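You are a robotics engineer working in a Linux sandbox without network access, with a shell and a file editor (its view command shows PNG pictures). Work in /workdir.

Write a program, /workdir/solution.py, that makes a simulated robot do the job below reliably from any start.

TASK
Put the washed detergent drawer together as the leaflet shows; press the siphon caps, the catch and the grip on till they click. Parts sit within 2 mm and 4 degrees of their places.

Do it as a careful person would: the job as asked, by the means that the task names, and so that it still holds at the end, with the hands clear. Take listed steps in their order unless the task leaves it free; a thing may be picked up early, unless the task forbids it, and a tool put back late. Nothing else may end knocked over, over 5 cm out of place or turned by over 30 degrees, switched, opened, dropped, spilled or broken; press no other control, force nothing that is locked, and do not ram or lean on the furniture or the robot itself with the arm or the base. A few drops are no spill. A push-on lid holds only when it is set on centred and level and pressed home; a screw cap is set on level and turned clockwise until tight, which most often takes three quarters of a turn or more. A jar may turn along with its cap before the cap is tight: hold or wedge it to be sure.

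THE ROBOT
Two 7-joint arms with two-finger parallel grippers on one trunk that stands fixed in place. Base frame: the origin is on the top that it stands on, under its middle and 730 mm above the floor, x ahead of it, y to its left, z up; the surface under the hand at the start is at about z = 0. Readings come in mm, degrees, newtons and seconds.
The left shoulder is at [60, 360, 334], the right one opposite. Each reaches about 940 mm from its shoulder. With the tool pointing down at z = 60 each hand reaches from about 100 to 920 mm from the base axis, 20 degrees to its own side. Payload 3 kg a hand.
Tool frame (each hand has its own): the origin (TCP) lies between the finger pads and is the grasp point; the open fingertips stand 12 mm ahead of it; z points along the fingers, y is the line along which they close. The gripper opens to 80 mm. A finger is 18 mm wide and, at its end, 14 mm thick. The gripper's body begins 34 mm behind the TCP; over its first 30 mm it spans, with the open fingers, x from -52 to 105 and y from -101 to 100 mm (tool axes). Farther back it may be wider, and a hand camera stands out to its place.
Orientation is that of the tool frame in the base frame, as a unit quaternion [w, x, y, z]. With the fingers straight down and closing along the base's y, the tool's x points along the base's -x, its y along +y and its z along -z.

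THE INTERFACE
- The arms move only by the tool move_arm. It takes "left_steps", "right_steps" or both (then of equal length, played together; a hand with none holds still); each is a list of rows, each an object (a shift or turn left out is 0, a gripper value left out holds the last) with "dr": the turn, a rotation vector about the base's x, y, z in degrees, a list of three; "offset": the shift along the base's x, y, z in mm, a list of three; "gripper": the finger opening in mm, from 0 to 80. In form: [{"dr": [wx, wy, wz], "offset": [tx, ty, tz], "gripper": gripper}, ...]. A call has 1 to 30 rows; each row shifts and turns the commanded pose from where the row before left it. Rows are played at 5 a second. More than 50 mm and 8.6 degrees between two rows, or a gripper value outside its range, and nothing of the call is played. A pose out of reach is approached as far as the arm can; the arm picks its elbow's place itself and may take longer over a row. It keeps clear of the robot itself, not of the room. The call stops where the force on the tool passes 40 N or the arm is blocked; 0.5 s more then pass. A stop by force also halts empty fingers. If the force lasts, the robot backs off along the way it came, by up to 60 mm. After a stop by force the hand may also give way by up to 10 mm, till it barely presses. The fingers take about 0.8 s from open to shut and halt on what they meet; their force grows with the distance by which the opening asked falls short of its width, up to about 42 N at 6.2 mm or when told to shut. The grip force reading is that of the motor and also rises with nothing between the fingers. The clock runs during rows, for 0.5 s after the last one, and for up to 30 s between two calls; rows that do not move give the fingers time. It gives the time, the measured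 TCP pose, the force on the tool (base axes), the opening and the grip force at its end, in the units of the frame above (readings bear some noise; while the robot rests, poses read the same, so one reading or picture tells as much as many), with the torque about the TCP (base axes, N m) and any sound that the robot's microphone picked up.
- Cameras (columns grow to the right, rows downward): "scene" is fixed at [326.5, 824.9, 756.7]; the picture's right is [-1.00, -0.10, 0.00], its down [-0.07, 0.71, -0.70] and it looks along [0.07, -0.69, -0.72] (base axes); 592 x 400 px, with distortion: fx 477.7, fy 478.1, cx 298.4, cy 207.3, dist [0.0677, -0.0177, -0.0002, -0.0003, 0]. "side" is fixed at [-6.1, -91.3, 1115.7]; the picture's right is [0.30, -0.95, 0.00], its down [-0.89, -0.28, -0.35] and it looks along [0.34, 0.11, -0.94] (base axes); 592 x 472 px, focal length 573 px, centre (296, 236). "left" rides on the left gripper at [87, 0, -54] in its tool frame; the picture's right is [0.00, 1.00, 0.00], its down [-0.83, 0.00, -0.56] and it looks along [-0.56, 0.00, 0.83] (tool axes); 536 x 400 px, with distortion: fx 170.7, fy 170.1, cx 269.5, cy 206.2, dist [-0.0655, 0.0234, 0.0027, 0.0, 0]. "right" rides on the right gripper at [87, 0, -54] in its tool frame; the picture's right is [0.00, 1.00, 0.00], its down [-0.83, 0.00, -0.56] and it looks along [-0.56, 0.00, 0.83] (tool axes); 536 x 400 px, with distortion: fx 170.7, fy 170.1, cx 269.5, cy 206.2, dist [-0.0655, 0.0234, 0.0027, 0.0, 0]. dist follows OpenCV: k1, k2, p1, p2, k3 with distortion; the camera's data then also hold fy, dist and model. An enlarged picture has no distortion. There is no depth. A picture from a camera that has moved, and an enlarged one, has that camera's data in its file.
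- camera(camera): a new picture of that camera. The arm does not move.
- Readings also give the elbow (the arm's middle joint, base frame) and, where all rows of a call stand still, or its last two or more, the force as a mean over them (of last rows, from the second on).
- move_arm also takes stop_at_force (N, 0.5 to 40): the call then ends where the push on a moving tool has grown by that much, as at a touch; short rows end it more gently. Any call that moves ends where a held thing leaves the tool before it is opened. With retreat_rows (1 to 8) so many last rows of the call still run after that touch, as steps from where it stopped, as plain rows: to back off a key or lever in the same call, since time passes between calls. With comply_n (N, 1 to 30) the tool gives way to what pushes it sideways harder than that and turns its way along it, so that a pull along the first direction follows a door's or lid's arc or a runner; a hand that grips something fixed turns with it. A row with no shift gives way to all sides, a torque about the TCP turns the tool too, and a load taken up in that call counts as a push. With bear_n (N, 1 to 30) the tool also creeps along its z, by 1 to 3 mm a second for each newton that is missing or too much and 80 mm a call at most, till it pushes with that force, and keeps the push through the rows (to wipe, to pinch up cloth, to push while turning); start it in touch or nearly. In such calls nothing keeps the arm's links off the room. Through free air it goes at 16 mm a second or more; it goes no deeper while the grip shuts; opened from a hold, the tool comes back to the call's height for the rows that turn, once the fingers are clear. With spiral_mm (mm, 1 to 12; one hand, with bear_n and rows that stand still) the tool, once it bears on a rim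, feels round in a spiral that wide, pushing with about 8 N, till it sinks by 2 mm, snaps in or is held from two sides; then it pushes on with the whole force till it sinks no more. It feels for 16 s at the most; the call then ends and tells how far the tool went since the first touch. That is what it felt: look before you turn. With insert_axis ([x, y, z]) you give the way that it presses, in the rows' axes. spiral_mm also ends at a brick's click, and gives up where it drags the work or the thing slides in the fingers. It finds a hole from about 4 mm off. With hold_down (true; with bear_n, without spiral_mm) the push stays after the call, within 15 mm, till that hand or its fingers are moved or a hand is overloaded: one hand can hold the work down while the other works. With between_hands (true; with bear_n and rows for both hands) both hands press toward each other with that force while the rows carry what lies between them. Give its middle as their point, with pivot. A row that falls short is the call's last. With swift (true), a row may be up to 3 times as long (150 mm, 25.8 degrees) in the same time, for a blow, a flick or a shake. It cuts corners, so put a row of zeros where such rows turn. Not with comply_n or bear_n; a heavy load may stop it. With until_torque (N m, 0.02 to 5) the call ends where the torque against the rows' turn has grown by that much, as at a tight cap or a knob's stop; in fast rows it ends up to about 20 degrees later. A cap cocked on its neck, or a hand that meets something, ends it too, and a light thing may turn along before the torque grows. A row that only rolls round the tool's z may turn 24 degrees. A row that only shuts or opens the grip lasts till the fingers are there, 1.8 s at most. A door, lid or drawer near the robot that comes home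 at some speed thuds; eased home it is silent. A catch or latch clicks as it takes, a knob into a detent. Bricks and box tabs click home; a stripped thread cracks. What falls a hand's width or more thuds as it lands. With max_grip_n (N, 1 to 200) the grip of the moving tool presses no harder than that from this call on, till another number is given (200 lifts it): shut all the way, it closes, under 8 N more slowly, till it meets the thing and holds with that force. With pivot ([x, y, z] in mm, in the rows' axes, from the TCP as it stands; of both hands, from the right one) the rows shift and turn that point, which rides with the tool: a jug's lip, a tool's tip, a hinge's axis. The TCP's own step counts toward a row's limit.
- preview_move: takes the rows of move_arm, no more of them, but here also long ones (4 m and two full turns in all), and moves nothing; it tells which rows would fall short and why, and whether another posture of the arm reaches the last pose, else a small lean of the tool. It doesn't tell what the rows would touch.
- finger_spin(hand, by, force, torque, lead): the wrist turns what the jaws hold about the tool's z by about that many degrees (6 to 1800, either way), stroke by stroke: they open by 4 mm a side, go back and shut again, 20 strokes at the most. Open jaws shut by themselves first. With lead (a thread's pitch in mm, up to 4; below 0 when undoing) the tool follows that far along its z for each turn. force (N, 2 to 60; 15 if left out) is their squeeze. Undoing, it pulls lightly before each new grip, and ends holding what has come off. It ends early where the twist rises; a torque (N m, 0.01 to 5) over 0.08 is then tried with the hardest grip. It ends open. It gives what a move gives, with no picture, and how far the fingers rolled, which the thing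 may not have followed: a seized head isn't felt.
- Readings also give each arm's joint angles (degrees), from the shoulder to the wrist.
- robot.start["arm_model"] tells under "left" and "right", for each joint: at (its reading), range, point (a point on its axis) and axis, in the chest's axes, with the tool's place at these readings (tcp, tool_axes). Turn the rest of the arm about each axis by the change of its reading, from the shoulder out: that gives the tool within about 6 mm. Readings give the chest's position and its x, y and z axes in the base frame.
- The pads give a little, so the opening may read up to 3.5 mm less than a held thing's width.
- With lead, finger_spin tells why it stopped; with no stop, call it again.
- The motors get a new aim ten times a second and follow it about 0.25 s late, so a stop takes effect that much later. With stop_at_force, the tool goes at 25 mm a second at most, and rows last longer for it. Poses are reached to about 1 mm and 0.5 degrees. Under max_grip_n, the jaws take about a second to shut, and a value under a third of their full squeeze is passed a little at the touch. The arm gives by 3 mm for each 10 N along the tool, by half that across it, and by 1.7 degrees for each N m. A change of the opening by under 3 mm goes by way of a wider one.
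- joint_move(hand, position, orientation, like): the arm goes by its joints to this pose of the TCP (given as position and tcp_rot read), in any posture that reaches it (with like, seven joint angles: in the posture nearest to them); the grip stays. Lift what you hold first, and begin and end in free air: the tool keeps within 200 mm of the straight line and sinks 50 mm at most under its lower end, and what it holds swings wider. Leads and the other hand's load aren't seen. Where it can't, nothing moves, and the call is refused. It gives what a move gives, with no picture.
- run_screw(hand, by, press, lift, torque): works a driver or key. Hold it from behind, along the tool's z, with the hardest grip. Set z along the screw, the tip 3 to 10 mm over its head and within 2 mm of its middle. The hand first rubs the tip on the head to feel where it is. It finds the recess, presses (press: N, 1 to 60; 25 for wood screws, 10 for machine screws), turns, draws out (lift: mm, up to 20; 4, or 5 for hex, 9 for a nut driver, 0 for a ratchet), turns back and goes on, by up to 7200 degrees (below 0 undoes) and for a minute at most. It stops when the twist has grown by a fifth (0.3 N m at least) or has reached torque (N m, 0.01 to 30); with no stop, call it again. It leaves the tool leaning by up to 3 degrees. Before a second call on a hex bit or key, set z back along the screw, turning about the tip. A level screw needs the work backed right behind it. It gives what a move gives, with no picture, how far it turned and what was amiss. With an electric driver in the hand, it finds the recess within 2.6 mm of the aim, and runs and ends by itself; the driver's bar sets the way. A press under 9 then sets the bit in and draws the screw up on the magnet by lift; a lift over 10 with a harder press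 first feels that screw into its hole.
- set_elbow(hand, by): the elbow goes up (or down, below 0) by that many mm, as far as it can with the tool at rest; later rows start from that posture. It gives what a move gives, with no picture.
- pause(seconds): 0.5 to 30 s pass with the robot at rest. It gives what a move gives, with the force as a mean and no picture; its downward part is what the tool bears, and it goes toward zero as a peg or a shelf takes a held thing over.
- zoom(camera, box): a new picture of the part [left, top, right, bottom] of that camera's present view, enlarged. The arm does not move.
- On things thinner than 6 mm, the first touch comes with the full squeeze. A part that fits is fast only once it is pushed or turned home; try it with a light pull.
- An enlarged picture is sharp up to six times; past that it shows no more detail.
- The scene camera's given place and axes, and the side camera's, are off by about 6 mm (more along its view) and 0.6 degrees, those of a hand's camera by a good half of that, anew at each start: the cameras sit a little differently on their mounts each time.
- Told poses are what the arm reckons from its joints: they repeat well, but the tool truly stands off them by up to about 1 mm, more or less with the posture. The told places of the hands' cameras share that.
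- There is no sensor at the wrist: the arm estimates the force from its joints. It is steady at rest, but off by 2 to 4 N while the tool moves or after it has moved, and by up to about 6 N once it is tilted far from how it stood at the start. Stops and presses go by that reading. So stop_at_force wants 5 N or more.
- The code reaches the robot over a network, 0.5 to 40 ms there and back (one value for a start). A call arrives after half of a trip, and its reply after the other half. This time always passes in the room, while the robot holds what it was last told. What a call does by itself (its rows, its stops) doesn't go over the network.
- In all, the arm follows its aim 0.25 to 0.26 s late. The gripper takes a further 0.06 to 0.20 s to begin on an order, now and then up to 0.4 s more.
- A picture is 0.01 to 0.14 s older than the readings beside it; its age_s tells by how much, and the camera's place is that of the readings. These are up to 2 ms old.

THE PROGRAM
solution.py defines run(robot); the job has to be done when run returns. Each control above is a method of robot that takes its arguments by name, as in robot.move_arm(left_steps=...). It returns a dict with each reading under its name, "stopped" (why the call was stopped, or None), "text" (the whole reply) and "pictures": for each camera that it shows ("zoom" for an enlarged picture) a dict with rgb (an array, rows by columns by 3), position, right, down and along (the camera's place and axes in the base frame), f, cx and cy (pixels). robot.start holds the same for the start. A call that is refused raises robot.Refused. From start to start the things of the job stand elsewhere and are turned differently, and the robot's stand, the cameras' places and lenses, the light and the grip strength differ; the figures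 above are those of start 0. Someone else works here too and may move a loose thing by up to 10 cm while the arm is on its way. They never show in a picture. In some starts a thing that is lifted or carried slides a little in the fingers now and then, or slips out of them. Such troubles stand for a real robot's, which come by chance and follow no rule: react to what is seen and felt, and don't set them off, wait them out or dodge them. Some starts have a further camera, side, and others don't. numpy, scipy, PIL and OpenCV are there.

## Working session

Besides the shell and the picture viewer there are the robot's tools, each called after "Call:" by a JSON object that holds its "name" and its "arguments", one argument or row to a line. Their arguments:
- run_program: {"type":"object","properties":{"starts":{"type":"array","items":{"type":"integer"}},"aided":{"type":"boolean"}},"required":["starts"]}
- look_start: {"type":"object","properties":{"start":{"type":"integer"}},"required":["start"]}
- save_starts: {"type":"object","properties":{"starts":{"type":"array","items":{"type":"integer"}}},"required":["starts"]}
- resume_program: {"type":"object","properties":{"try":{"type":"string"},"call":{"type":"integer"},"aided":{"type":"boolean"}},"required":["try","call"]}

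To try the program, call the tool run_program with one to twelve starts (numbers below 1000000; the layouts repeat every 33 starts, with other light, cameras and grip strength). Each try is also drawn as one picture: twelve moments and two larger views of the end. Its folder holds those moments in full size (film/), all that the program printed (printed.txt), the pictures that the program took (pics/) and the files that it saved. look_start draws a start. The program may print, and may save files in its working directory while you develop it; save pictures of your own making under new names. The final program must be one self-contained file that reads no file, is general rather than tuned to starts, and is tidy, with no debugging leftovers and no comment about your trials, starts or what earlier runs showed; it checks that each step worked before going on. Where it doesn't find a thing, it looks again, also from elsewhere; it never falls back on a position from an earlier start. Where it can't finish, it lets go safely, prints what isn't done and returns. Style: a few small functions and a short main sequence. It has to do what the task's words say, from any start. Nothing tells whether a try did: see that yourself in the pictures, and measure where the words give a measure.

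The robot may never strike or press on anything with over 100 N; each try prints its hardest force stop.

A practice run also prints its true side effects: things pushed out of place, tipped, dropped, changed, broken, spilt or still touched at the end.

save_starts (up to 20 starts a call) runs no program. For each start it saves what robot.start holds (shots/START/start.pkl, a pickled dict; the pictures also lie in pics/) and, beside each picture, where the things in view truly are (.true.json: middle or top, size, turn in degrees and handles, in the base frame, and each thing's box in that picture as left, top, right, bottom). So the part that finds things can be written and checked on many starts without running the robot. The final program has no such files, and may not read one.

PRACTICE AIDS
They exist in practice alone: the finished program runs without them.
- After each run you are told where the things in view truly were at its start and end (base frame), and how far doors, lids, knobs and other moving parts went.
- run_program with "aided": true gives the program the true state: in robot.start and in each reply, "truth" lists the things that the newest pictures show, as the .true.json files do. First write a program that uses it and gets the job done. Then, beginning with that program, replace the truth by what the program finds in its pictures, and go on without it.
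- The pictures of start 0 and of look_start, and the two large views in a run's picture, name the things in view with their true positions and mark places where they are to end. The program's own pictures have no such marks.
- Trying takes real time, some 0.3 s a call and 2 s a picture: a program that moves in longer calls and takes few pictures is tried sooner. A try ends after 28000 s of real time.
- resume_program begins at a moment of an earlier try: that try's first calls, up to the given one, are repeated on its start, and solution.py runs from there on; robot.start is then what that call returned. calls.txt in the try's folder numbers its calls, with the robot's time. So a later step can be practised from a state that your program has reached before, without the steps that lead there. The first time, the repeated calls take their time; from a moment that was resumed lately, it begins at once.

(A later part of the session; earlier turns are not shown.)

View /workdir/pics/m.png

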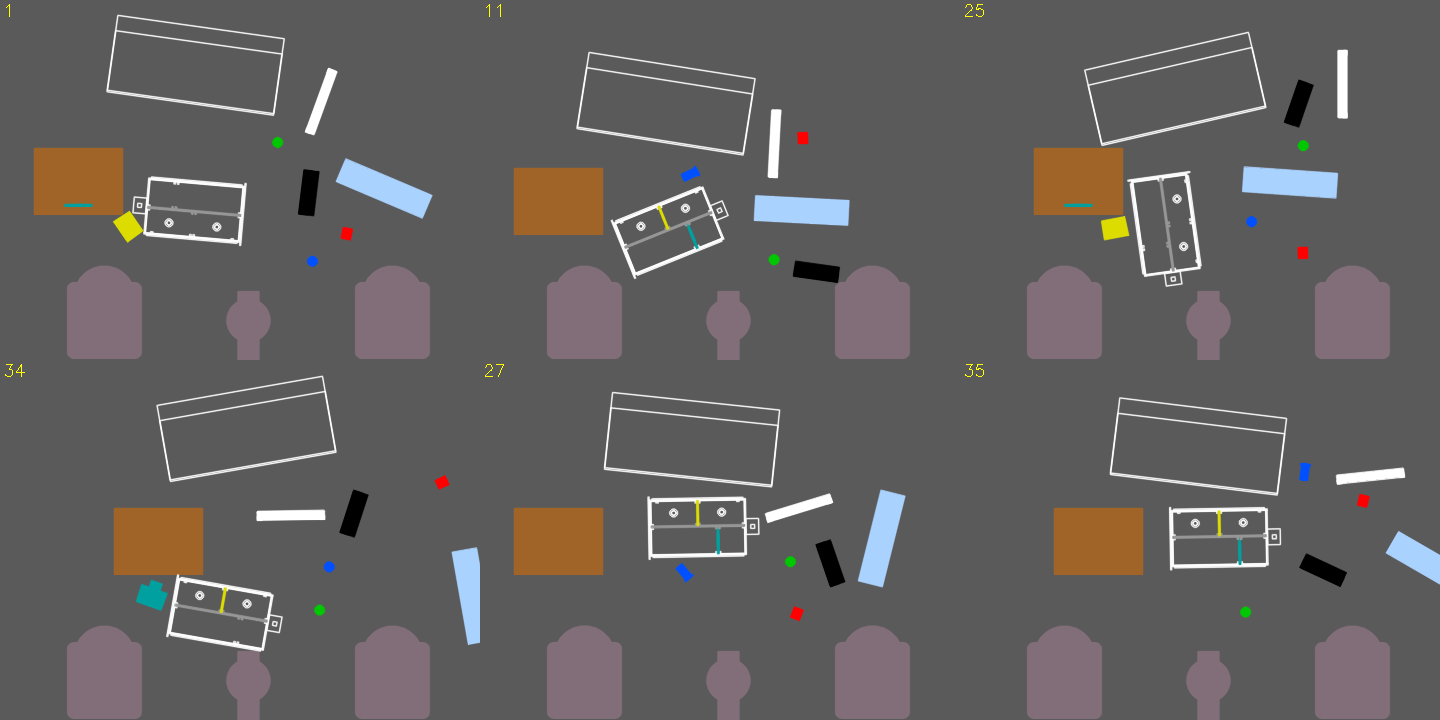

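```bash
cd /workdir && ls && wc -l src/*.py && cat build.sh lg.sh
```

```text
__pycache__
body1.pkl
body2.pkl
build.sh
catch.pkl
cols.pkl
ds.py
e1.py
e10.py
e11.py
e2.py
e3.py
e4.py
e5.py
e6.py
e7.py
e8.py
e9.py
ed.py
edit1.py
edit2.py
edit3.py
edit4.py
edit5.py
fake.py
feel.sh
geo.py
ko.py
ko2.py
ko3.py
ko4.py
ko5.py
ko6.py
ko7.py
lg.py
lg.sh
m_body.py
m_body2.py
m_body3.py
m_left.py
m_right.py
m_under.py
meas.py
mont.py
mounts.pkl
o1.txt
o2.txt
p0.txt
p1.txt
pics
poses.pkl
rl.py
routes
runs
shots
solution.py
src
src_old1
src_run010
src_run011
src_run014
src_run018
start0
t_aim.py
t_arm.py
t_bias.py
t_col.py
t_fall.py
t_find.py
t_fit.py
t_fit2.py
t_fit3.py
t_fmap.py
t_leaf.py
t_map.py
t_nr.py
t_nr2.py
t_plan.py
t_prof.py
t_res.py
t_res2.py
t_route.py
t_s.py
t_why.py
tints.pkl
tr.py
   263 src/a_geometry.py
   100 src/b_parts.py
    80 src/c_arm.py
   366 src/d_motion.py
   190 src/e_vision.py
   202 src/f_finding.py
   274 src/g_planning.py
   276 src/h_handling.py
   163 src/old_handling.py
    17 src/p1.py
    41 src/p2.py
    18 src/p3.py
    22 src/p4.py
    21 src/p5.py
    23 src/p6.py
    44 src/p7.py
    12 src/p8.py
    58 src/probe_base.py
    49 src/x_collect.py
    68 src/x_debug.py
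    19 src/y_chaos.py
  2306 total
#!/bin/sh
# build.sh -> final program; build.sh debug -> with the practice log; build.sh chaos -> also drops things on purpose
cd /workdir; cat src/[a-h]_*.py $( [ -n "$1" ] && echo src/x_debug.py ) $( [ "$1" = chaos ] && echo src/y_chaos.py ) > solution.py; python3 -m py_compile solution.py && wc -l solution.py
#!/bin/sh
# lg.sh START from to [pattern to drop]
f=$(ls -d /workdir/runs/*_start$1 | tail -1)/log.txt
awk -v a=$2 -v b=$3 '$1>=a && $1<=b' $f | grep -v -E "${4:-XXXX}" | sed -e 's/stopped in row \([0-9]*\) ([a-z]* hand): the force on the tool changed.*/TOUCH r\1/' -e "s/'stop_at_force': /f/" -e 's/  */ /g' -e 's/move_ //' | cut -c1-${5:-190}
```

```bash
cd /workdir && cat src/a_geometry.py src/b_parts.py src/c_arm.py
```

```text
"""Puts the detergent drawer together. Lengths are in mm, angles in degrees, poses are 4 x 4 matrices."""
from contextlib import contextmanager, suppress
from dataclasses import dataclass, field, replace
from functools import cache, cached_property, partial
from itertools import chain, islice, product
from operator import itemgetter

import cv2
import numpy as np
from numpy.linalg import inv, norm
from scipy.ndimage import gaussian_filter1d, maximum_filter1d
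from scipy.optimize import least_squares
from scipy.sparse.csgraph import dijkstra
from scipy.spatial import ConvexHull
from scipy.spatial.transform import Rotation

X, Y, Z = range(3)
ALONG, ACROSS, UP = np.eye(3)
SIDES = (-1, 1)
COST, NO_PLAN = itemgetter(0), (np.inf, None)


class Failed(Exception):
    """A step did not work."""


class NoWay(Failed):
    """The arm has no clear way to where it should go."""


class Blocked(Failed):
    """The arm met something where nothing was known to be."""


# ---------------------------------------------------------------- geometry

def turn(axis, angle):
    """Turn about a coordinate axis; the angle may be an array."""
    a = np.radians(angle)
    pose = np.tile(np.eye(4), np.shape(a) + (1, 1))
    i, j = (axis + 1) % 3, (axis + 2) % 3
    pose[..., i, i] = pose[..., j, j] = np.cos(a)
    pose[..., j, i], pose[..., i, j] = np.sin(a), -np.sin(a)
    return pose


def shift(x=0, y=0, z=0):
    pose = np.eye(4)
    pose[:3, 3] = x, y, z
    return pose


def carry(pose, points):
    return np.asarray(points) @ pose[:3, :3].T + pose[:3, 3]


def dot(a, b):
    return (a * b).sum(-1, keepdims=True)


def unit(vectors):
    return vectors / (norm(vectors, axis=-1, keepdims=True) + 1e-12)


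def nudged(pose, step):
    """The pose shifted by step[:3] and turned about its own origin by the rotation vector step[3:]."""
    out = shift(*step[:3]) @ pose
    out[:3, :3] = Rotation.from_rotvec(step[3:], degrees=True).as_matrix() @ pose[:3, :3]
    return out


def step_between(a, b):
    """The step that nudges pose a into pose b."""
    spin = Rotation.from_matrix(b[..., :3, :3] @ a[..., :3, :3].swapaxes(-1, -2)).as_rotvec(degrees=True)
    return np.concatenate([b[..., :3, 3] - a[..., :3, 3], spin], -1)


def tilt_of(pose):
    """How far the pose's z axis leans from straight up."""
    return np.degrees(np.arccos(pose[..., Z, Z].clip(-1, 1)))


def block(xs, ys, zs, margin=0):
    """A box with a rounded margin, for clearance checks: middle, half sizes, margin and axes."""
    spans = np.array([xs, ys, zs], float)
    return [*spans.mean(1), *np.ptp(spans, axis=1) / 2, margin, *np.eye(3).flat]


def ball(x, y, z, radius):
    return block((x, x), (y, y), (z, z), radius)


def grown(blocks, by):
    return blocks + by * np.isin(range(16), (3, 4, 5))


def placed(pose, blocks):
    """Blocks at one pose or at many."""
    blocks, spin = np.asarray(blocks, float), pose[..., :3, :3].swapaxes(-1, -2)
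    out = np.empty(pose.shape[:-2] + blocks.shape)
    out[..., :3] = blocks[:, :3] @ spin + pose[..., None, :3, 3]
    out[..., 3:7] = blocks[:, 3:7]
    out[..., 7:] = (blocks[:, 7:].reshape(-1, 3) @ spin).reshape(out[..., 7:].shape)
    return out


def axes_of(blocks):
    return blocks[..., 7:].reshape(blocks.shape[:-1] + (3, 3))


def gap(movers, others, enough=30):
    """For each set of placed blocks in movers, its distance from the others (separating axes), up to enough."""
    def extent(blocks, margin):
        half = (abs(axes_of(blocks)) * blocks[..., 3:6, None]).sum(-2) + blocks[..., 6:7] + margin
        return blocks[..., :3] - half, blocks[..., :3] + half

    def outward(blocks, points):
        local = np.einsum('nij,nj->ni', axes_of(blocks), points - blocks[:, :3])
        return (local - local.clip(-blocks[:, 3:6], blocks[:, 3:6]))[:, None] @ axes_of(blocks)

    others = others if others.ndim == 3 else others[None]
    (low, high), (their_low, their_high) = extent(movers, enough), extent(others, 0)
    i, j = np.nonzero(((low.min(0)[:, None] < their_high.max(0)) & (high.max(0)[:, None] > their_low.min(0))).all(-1))
    n, pair = np.nonzero(((low[:, i] < their_high[:, j]) & (high[:, i] > their_low[:, j])).all(-1))
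    a, b = movers[n, i[pair]], others[n % len(others), j[pair]]
    crossed = np.cross(axes_of(a)[:, :, None], axes_of(b)[:, None]).reshape(-1, 9, 3)
    ways = np.concatenate([axes_of(a), axes_of(b), crossed, outward(a, b[:, :3]), outward(b, a[:, :3])], 1) + 1e-9
    ways /= norm(ways, axis=2, keepdims=True)
    apart = abs(ways @ (a - b)[:, :3, None])
    for c in (a, b):
        apart -= abs(ways @ axes_of(c).swapaxes(1, 2)) @ c[:, 3:6, None] + c[:, 6, None, None]
    out = np.full(len(movers), float(enough))
    np.minimum.at(out, n, apart[..., 0].max(1, initial=-np.inf))
    return out


def screened(points, eye, blocks):
    """Which points the placed blocks hide from the eye."""
    round_ = blocks[:, 3:6].sum(1) == 0
    balls, boxes, rays = blocks[round_], blocks[~round_], points - eye
    along = (rays @ (balls[:, :3] - eye).T / (rays ** 2).sum(1)[:, None]).clip(0, 1)
    by_ball = norm(eye + along[..., None] * rays[:, None] - balls[:, :3], axis=2) < balls[:, 6]
    start = np.einsum('bij,bj->bi', axes_of(boxes), eye - boxes[:, :3])
    slope = (rays @ axes_of(boxes).reshape(-1, 3).T).reshape(len(rays), len(boxes), 3) + 1e-9
    middle, half = -start / slope, boxes[:, 3:6] / abs(slope)
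    enter, leave = (middle - half).max(2), (middle + half).min(2)
    return by_ball.any(1) | ((enter > 0) & (enter < np.minimum(leave, 0.999))).any(1)


def box(xs, ys, zs):
    return np.array(list(product(xs, ys, zs)), float)


def rod(x, y, radius, zs, top_radius=None):
    angles = np.radians(np.arange(7.5, 360, 15))
    return np.array([[x + r * np.cos(a), y + r * np.sin(a), z]
                     for z, r in zip(zs, (radius, top_radius or radius)) for a in angles])


def tapered(top, bottom, height):
    """A block with these half sizes at its top and at its bottom."""
    return np.vstack([box((-x, x), (-y, y), (z,)) for (x, y), z in ((top, height), (bottom, 0))])


def guides(x, ys, zs):
    """The two pointed ribs of a slot."""
    profile = [(-1.8, zs[0]), (1.8, zs[0]), (-1.8, zs[1] - 4), (1.8, zs[1] - 4), (-0.3, zs[1]), (0.3, zs[1])]
    return [np.array([[x + 4.2 * side + u, y, z] for y in ys for u, z in profile]) for side in SIDES]


def edge_marks(solid, spacing):
    """Points along a convex solid's edges, each with the edge's direction and the normals of its two faces."""
    hull, marks = ConvexHull(solid), []
    for i, k in np.argwhere(hull.neighbors > np.arange(len(hull.neighbors))[:, None]):
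        faces = hull.equations[[i, hull.neighbors[i, k]], :3]
        if faces[0] @ faces[1] < 0.9999:
            a, b = solid[np.delete(hull.simplices[i], k)]
            count = max(1, int(norm(b - a) / spacing))
            marks += [[a + (b - a) * (t + 0.5) / count, unit(b - a), *faces] for t in range(count)]
    return marks


class Shape:
    """A union of convex solids, each given by its corners, with their edges rounded by a radius.
    Lines are flat solids whose edges only show."""

    def __init__(self, *solids, radius=0, blocks=None, lines=()):
        self.solids, self.radius, self.corners = solids, radius, np.vstack(solids)
        self.bounds = box(*zip(self.corners.min(0), self.corners.max(0)))
        self.middle, self.size = self.bounds.mean(0), np.ptp(self.bounds, axis=0)
        self.volumes = np.array([ConvexHull(solid).volume for solid in solids])
        self.centre = np.average([solid.mean(0) for solid in solids], 0, self.volumes)
        self.blocks = np.array(blocks or [block(*zip(s.min(0), s.max(0))) for s in solids])
        self.planes = [np.unique(ConvexHull(solid).equations.round(6), axis=0) for solid in solids]
        spacing = np.clip(self.size.max() / 60, 1, 3)
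        marks = np.vstack([edge_marks(solid, spacing) for solid in solids])
        self.fringe = marks[:, 0] - 2.5 * unit(marks[:, 2] + marks[:, 3])      # points just inside the edges
        self.marks = np.vstack([marks, *[edge_marks(solid, spacing) for solid in lines]])

    @cached_property
    def undersides(self):
        """The directions that face down when the shape stands, and wherever it may come to rest after a fall."""
        faces = np.unique(ConvexHull(self.corners).equations.round(6), axis=0)[:, :3]
        others = unit(np.random.default_rng(0).normal(size=(4000, 3)))
        on_face, on_other = (((self.corners - self.centre) @ ways.T).max(0) for ways in (faces, others))
        return np.vstack([-UP, faces[on_face < np.where(faces @ others.T > 0.9, on_other, np.inf).min(1)]])

    def laid(self, pose, height=0):
        """The pose tipped about the shape's middle into the nearest rest, and set on a level at this height."""
        downs = self.undersides @ pose[:3, :3].T
        tip = Rotation.align_vectors([-UP], [downs[downs[:, Z].argmin()]])[0].as_rotvec(degrees=True)
        return self.lowered(nudged(pose @ shift(*self.middle), [0, 0, 0, *tip]) @ shift(*-self.middle), height)

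    def lowered(self, pose, height=0):
        return shift(z=height - carry(pose, self.corners)[:, Z].min()) @ pose

    def raised(self, pose, height):
        """The pose, lifted if need be so that nothing of the shape lies under this height."""
        return max(pose, self.lowered(pose, height), key=itemgetter((Z, 3)))

    @cached_property
    def lookalikes(self):
        """The distinct quarter turns about the centre that leave the overall size about the same."""
        found = {}
        for angles in product((0, 90, 180, 270), repeat=3):
            pose = turn(X, angles[X]) @ turn(Y, angles[Y]) @ turn(Z, angles[Z]) @ shift(*-self.centre)
            if np.allclose(abs(pose[:3, :3]) @ self.size, self.size, 0.4):
                found.setdefault(self.imprint(pose), shift(*self.centre) @ pose)
        return list(found.values())

    def imprint(self, pose):
        """A key that is the same for poses which look the same."""
        return frozenset(map(tuple, (carry(pose, self.corners) + 0.001).round(1)))

    @cached_property
    def probes(self):
        """Points inside the shape, and points just around it."""
        random, count = np.random.default_rng(0), 80
        solids = [self.solids[i] for i in random.choice(len(self.solids), count, p=self.volumes / self.volumes.sum())]
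        inside = np.array([random.dirichlet([2 / len(solid)] * len(solid)) @ solid for solid in solids])
        around = np.column_stack([random.choice(SIDES, (count, 2)), random.uniform(-1, 1, count)])
        return inside, self.middle + random.permuted(around, axis=1) * (self.size / 2 + 6)

    def covers(self, points, eye, beyond=False):
        """Which points the shape hides from the eye; with beyond, also those that it lies behind."""
        out = np.zeros(len(points), bool)
        for planes in self.planes:
            slope = (points - eye) @ planes[:, :3].T + 1e-9
            t = -(planes[:, :3] @ eye + planes[:, 3] + 0.02) / slope
            out |= np.where(slope < 0, t, 0).max(1) < np.where(slope > 0, t, 9).min(1).clip(None, 9 if beyond else 1)
        return out

    def edges(self, eye):
        """Points on the edges that show from the eye, and the edges' directions there."""
        points, ways, first, second = self.marks.swapaxes(0, 1)
        a, b, bend = dot(eye - points, first) > 0, dot(eye - points, second) > 0, dot(first, second)
        shown = ((a != b) | (a & (bend < 0.9)))[:, 0]
        shown[shown] = ~self.covers(points[shown], eye)
        across, between = np.cross(ways, points - eye), first + second
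        outward = unit(np.where(a != b, across * dot(across, between), between))
        return (points + self.radius * (outward - between / (1 + bend)))[shown], ways[shown]


# ---------------------------------------------------------------- the things of the job

@dataclass(eq=False)
class Thing:
    """Each shape stands on z = 0 and is turned as it sits in the drawer, whose x runs from front to rear."""
    name: str
    colour: str
    shape: Shape
    seat: np.ndarray = None                           # its place in the drawer body
    pinches: list = field(default_factory=list)     # where it can be held
    alike: tuple = (0,)                             # turns about z that leave it the same
    clicks: bool = False

    @property
    def plate(self):
        return self.shape.size[Y] < 15


def pinches(xs, ys, zs, closing, width, backs=(0, 7), shaky=0):
    """Places to hold a thing: point, closing direction, width, how far the TCP stays back, and how unsure it is."""
    return [(point, closing, width, back, shaky) for point in box(xs, ys, zs) for back in backs]


def body_shape():
    solids = [box((-117, 117), (-67, 67), (0, 4)), box((-123.3, -121), (-77.9, 77.9), (0, 55)),
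              box((120, 152), (-19.7, 19.7), (0, 29.4)),
              np.vstack([box((132.1, 141.9), (-4.9, 4.9), (29.4, 38.5)), box((133, 141), (-4, 4), (40,))])]
    solids += guides(0, (61.2, 67), (4, 51)) + guides(50, (-67, -61.2), (4, 51))
    for s in SIDES:
        solids += [box((-120, 120), (67.1 * s, 70 * s), (0, 55)), box((117.1 * s, 120 * s), (-67, 67), (0, 55)),
                   box((-113.5, 113.5), (70 * s, 73.3 * s), (26, 31.7)), box((98 * s, 104 * s), (63, 67), (4, 51)),
                   rod(60 * s, 37, 9.7, (4, 7.2)), rod(60 * s, 37, 5.5, (7.2, 38.2)),
                   rod(60 * s, 37, 5.5, (38.2, 40.2), 3.6)]
        solids += [rib[:, [Y, X, Z]] for rib in guides(3, (111.2 * s, 117 * s), (4, 51))]
    return Shape(*solids)


def panel_shape():
    solids = [np.vstack([box((-11, 1.6), (-83, 83), (0, 71.8)), box((-10, 1.2), (-84, 84), (0, 73))]),
              box((2, 11), (-84, 84), (54.5, 73))]
    for s in SIDES:
        solids += [box((2, 11), (78.6 * s, 84 * s), (0, 54.5)), box((6.5, 11), (72.4 * s, 78.6 * s), (2, 54.5)),
                   rod(-0.8, 35 * s, 3, (73, 80))]
    return Shape(*solids)


def siphon_cap(colour, x):
    shape = Shape(rod(0, 0, 9.5, (0, 36)), rod(0, 0, 12, (36, 40)), radius=0.4)
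    holds = pinches([0], [0], (27, 19), ALONG, 19) + pinches([0], [0], [38], ALONG, 24, [4], 6)
    return Thing(colour + ' siphon cap', colour, shape, shift(x, 37, 7), holds, tuple(range(0, 360, 30)), clicks=True)


BODY = Thing('drawer body', 'white', body_shape(), None,
             pinches((-80, -30, 25, 80), (-68.5, 68.5), [50], ACROSS, 4) + pinches([118.5], [-35], [50], ALONG, 4))
LEAFLET = Thing('leaflet', 'white', Shape(
    carry(turn(X, -30), box((-210, 210), (-1, 1), (0, 305))), box((-210, 210), (3, 192), (0, 2)),
    blocks=[*placed(turn(X, -30), [block((-210, 210), (-1, 45), (0, 305))]), block((-210, 210), (100, 192), (0, 170))]))
RACK_FLOOR = 6
RACK = Thing('rack', 'wood', Shape(box((-82, 82), (-110, 110), (0, RACK_FLOOR)), *[
    box((x + 2.8 * s, x + 11.8 * s), (y * t - 6, y * t + 6), (6, 20))
    for x, y in ((-60, 14), (0, 14), (60, 85)) for s in SIDES for t in SIDES]))
LONG = Thing('long divider', 'grey',
             Shape(tapered((116.6, 2), (115.1, 2), 51), *guides(0, (2, 7), (0, 47)), *guides(50, (-7, -2), (0, 47)),
                   radius=0.2),
             shift(0, 3, 4), pinches((-100, -75, -48, -22, 25, 75, 100), [0], [42], ACROSS, 4)
             + pinches((-100, -75, -50, -25, 25, 75, 100), [0], [25.5], UP, 51, (6, 9))
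             + pinches([0], [5.5], [24], ALONG, 12, (8, 10), 3) + pinches([50], [-5.5], [24], ALONG, 12, (8, 10), 3))
SHORT = Thing('short divider', 'yellow', Shape(tapered((30.6, 2), (29.1, 2), 47), radius=0.4),
              shift(0, 36, 4) @ turn(Z, 90),
              pinches([0], [0], [40], ACROSS, 4) + pinches([0], [0], (6, 15, 24, 40), ALONG, 59.5, [9.6])
              + pinches((0, 20), [0], [23.5], UP, 47, [9.6]), (0, 180))
GATE = Thing('liquid gate', 'teal',
             Shape(tapered((33.6, 2), (32, 2), 44), box((-14, 14), (-2, 2), (44, 62)), radius=0.5),
             shift(50, -33, 4) @ turn(Z, 90),
             pinches([0], [0], [54], ACROSS, 4) + pinches([0], [0], [56], ALONG, 28, (7, 9.6), 2)
             + pinches([0], [0], (9, 20, 31), ALONG, 65.5, [9.6]) + pinches([0], [0], [31], UP, 62, [9.6])
             + pinches([27], [0], [22], UP, 44, [9.6], 1), (0, 180))
COVER = Thing('filling cover', 'pale',
              Shape(tapered((116.6, 30.6), (115.1, 29.1), 4), box((-21.7, 21.7), (-3.7, 3.7), (4, 22)),
                    lines=[rod(60 * s, 0, 19.1, (4, 4.05)) for s in SIDES],
                    blocks=[block((-21.7, 21.7), (-3.7, 3.7), (4, 22)), block((-43, 43), (-13, 13), (0, 4))]
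                    + [block((77 * s, 116.6 * s), (-13, 13), (0, 4)) for s in SIDES]
                    + [block((-116.6, 116.6), (13 * s, 30.6 * s), (0, 4)) for s in SIDES]),
              shift(0, 36, 51), pinches([0], [0], [18], ACROSS, 8) + pinches([95], [0], [2], ACROSS, 61, (0, 7, 9.6), 1)
              + pinches([96.8], [0], [2], ALONG, 40.5, shaky=1), (0, 180))
CATCH = Thing('release catch', 'red',
              Shape(box((-11, 11), (-13, 13), (0, 12)),
                    np.vstack([box((-11, 11), (-13, 13), (12, 16)), box((-11,), (-13, 13), (30,))]), radius=0.4),
              shift(137, 0, 30), pinches([0], [0], [16], ACROSS, 26) + pinches([0], [0], [14], ALONG, 22), clicks=True)
PANEL = Thing('front panel', 'white', panel_shape(),
              shift(-126, 0, 2), pinches([0], (-60, -20, 0, 20, 60), [68], ALONG, 22)
              + pinches([-4], (-60, 60), [36.5], UP, 73))
GRIP = Thing('pull grip', 'black',
             Shape(box((-18.5, 18.5), (-55, 55), (10, 16)), box((-3.5, 18.5), (-55, 55), (0, 10)), radius=2.5),
             shift(-134.3, 0, 75), pinches([0], (-46, -25, 0, 25, 46), [15.5], ALONG, 37)
             + pinches([0], (-46, 46), [8], UP, 16) + pinches([7.5], (-40, 0, 40), [4], ALONG, 22, [7]), clicks=True)
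BLUE_CAP, GREEN_CAP = siphon_cap('blue', -60), siphon_cap('green', 60)
STEPS = [LONG, SHORT, GATE, BLUE_CAP, GREEN_CAP, COVER, CATCH, PANEL, GRIP]


# ---------------------------------------------------------------- the arms' kinematics and outline

LINKS = [(Z, (0, 0, 0)), (Y, (0, 0, 0)), (Z, (0, 0, 0)), (Y, (82.5, 0, 316)),
         (Z, (-82.5, 0, 384)), (Y, (0, 0, 0)), (Z, (-88, 0, 207))]
LINK_BALLS = [
    [ball(0, -25, -75, 58), ball(0, -62, 0, 66)],
    [ball(0, 62, 0, 66), ball(0, 25, 75, 58), ball(0, 0, 140, 58), ball(0, 0, 195, 56)],
    [ball(10, 5, 245, 55), ball(50, 30, 285, 54), ball(82.5, 55, 316, 57)],
    [ball(0, -55, 0, 57), ball(-45, -28, 42, 54), ball(-82.5, 0, 100, 56)],
    [ball(0, 0, -228, 56), ball(0, 32, -170, 44), ball(0, 62, -115, 36), ball(0, 72, -60, 40), ball(0, 75, 0, 54)],
    [ball(0, -5, 0, 52), ball(-88, 0, -36, 47), ball(-88, 0, 20, 48), ball(-88, 0, 75, 47)]]
FOOT = [block((-140, 20), (-78, 78), (-334, -322), 14), ball(0, 0, -300, 76), ball(-70, 0, -295, 80),
        ball(-10, 0, -245, 70), ball(0, 0, -195, 58), ball(0, 0, -150, 58), ball(0, 0, -115, 58)]
KEEP_OUT = [block((-140, 4), (-3, 3), (-334, -206), 89)]      # the robot keeps its hands this far from an arm's foot
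MAST = [ball(0, 0, 22, 54), block((-100, 72), (-26, 26), (40, 98))] + [
    ball(-0.2 * h, 0, 98 + h, 24) for h in range(15, 700, 30)]
TABLE = np.array([block((-1500, 1500), (-1500, 1500), (-100, 0))])
EASY_POSTURE = np.array([0, -10, 0, 135, 0, 55, -30])
DOWN = turn(Y, 180)


@cache
def finger_blocks(opening):
    half = opening / 2
    return [block((-width, width), (side * (half + inner), side * (half + outer)), zs)
            for width, inner, outer, zs in ((9, 0, 14, (-6, 10.5)), (10, 6, 21, (-18, -6)), (10.5, 4, 27, (-34, -18)))
            for side in SIDES]


PALM = [block((-20, 20), (-101, 101), (-60, -37), 3), block((-31, 31), (-103, 103), (-130, -55), 3),
        block((-52, -20), (-20, 20), (-85, -42), 3), block((72, 105), (-14, 14), (-78, -42), 3),
        block((30, 90), (-7, 7), (-105, -72), 3)]


def link_poses(shoulder, joints):
    """The poses of the seven links for each row of joint angles; the last is the tool's."""
    pose, poses = shoulder, []
    for (axis, offset), angle in zip(LINKS, np.asarray(joints, float).T):
        pose = pose @ shift(*offset) @ turn(axis, angle)
        poses.append(pose)
    return poses


def postures(shoulder, limits, tool):
    """Joint angles within the limits that give the tool this pose, with the last joint sampled."""
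    last, wrist_side, shoulder_side = np.array(list(product(np.arange(*limits[6], 4), SIDES, SIDES))).T
    wrist = inv(shoulder) @ tool @ turn(Z, -last) @ inv(shift(*LINKS[6][1]))
    back = inv(wrist)[:, :3, 3]
    upper, fore = np.array(LINKS[3][1]), np.array(LINKS[4][1])
    with np.errstate(invalid='ignore'):
        bend = np.arccos(((back ** 2).sum(1) - upper @ upper - fore @ fore) / (2 * norm(upper) * norm(fore)))
        elbow = np.degrees(bend + np.arctan2(upper[X], upper[Z]) - np.arctan2(fore[X], fore[Z]))
        plain = -(turn(Y, -elbow)[:, :3, :3] @ upper + fore)
        roll = 90 + wrist_side * np.degrees(np.arccos(-back[:, Y] / plain[:, X]))
    pitch = np.degrees(np.arctan2(plain[:, X] * np.cos(np.radians(roll)), plain[:, Z])
                       - np.arctan2(back[:, X], back[:, Z]))
    rest = wrist @ turn(Y, -pitch) @ turn(Z, -roll) @ turn(Y, -elbow)
    first = np.degrees([np.arctan2(shoulder_side * rest[:, Y, Z], shoulder_side * rest[:, X, Z]),
                        shoulder_side * np.arccos(rest[:, Z, Z].clip(-1, 1)),
                        np.arctan2(shoulder_side * rest[:, Z, Y], -shoulder_side * rest[:, Z, X])])
    joints = np.column_stack([(np.column_stack([*first, elbow, roll, pitch]) + 180) % 360 - 180, last])
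    return joints[slack(limits, joints) >= 0]


def slack(limits, joints):
    return np.minimum(joints - limits[:, 0], limits[:, 1] - joints).min(-1)


def follow(shoulder, joints, tool):
    """The postures that these turn into when the tool goes to a pose nearby."""
    for _ in range(4):
        links = link_poses(shoulder, joints)
        axes = np.stack([link[:, :3, axis] for link, (axis, _) in zip(links, LINKS)], 1)
        levers = np.stack([(links[-1] - link)[:, :3, 3] for link in links], 1)
        effect = np.concatenate([np.radians(np.cross(axes, levers)), axes], 2)
        error = step_between(links[-1], tool)[..., None]
        joints = joints + (effect @ np.linalg.solve(effect.swapaxes(1, 2) @ effect + 1e-3 * np.eye(6), error))[..., 0]
    return joints
```

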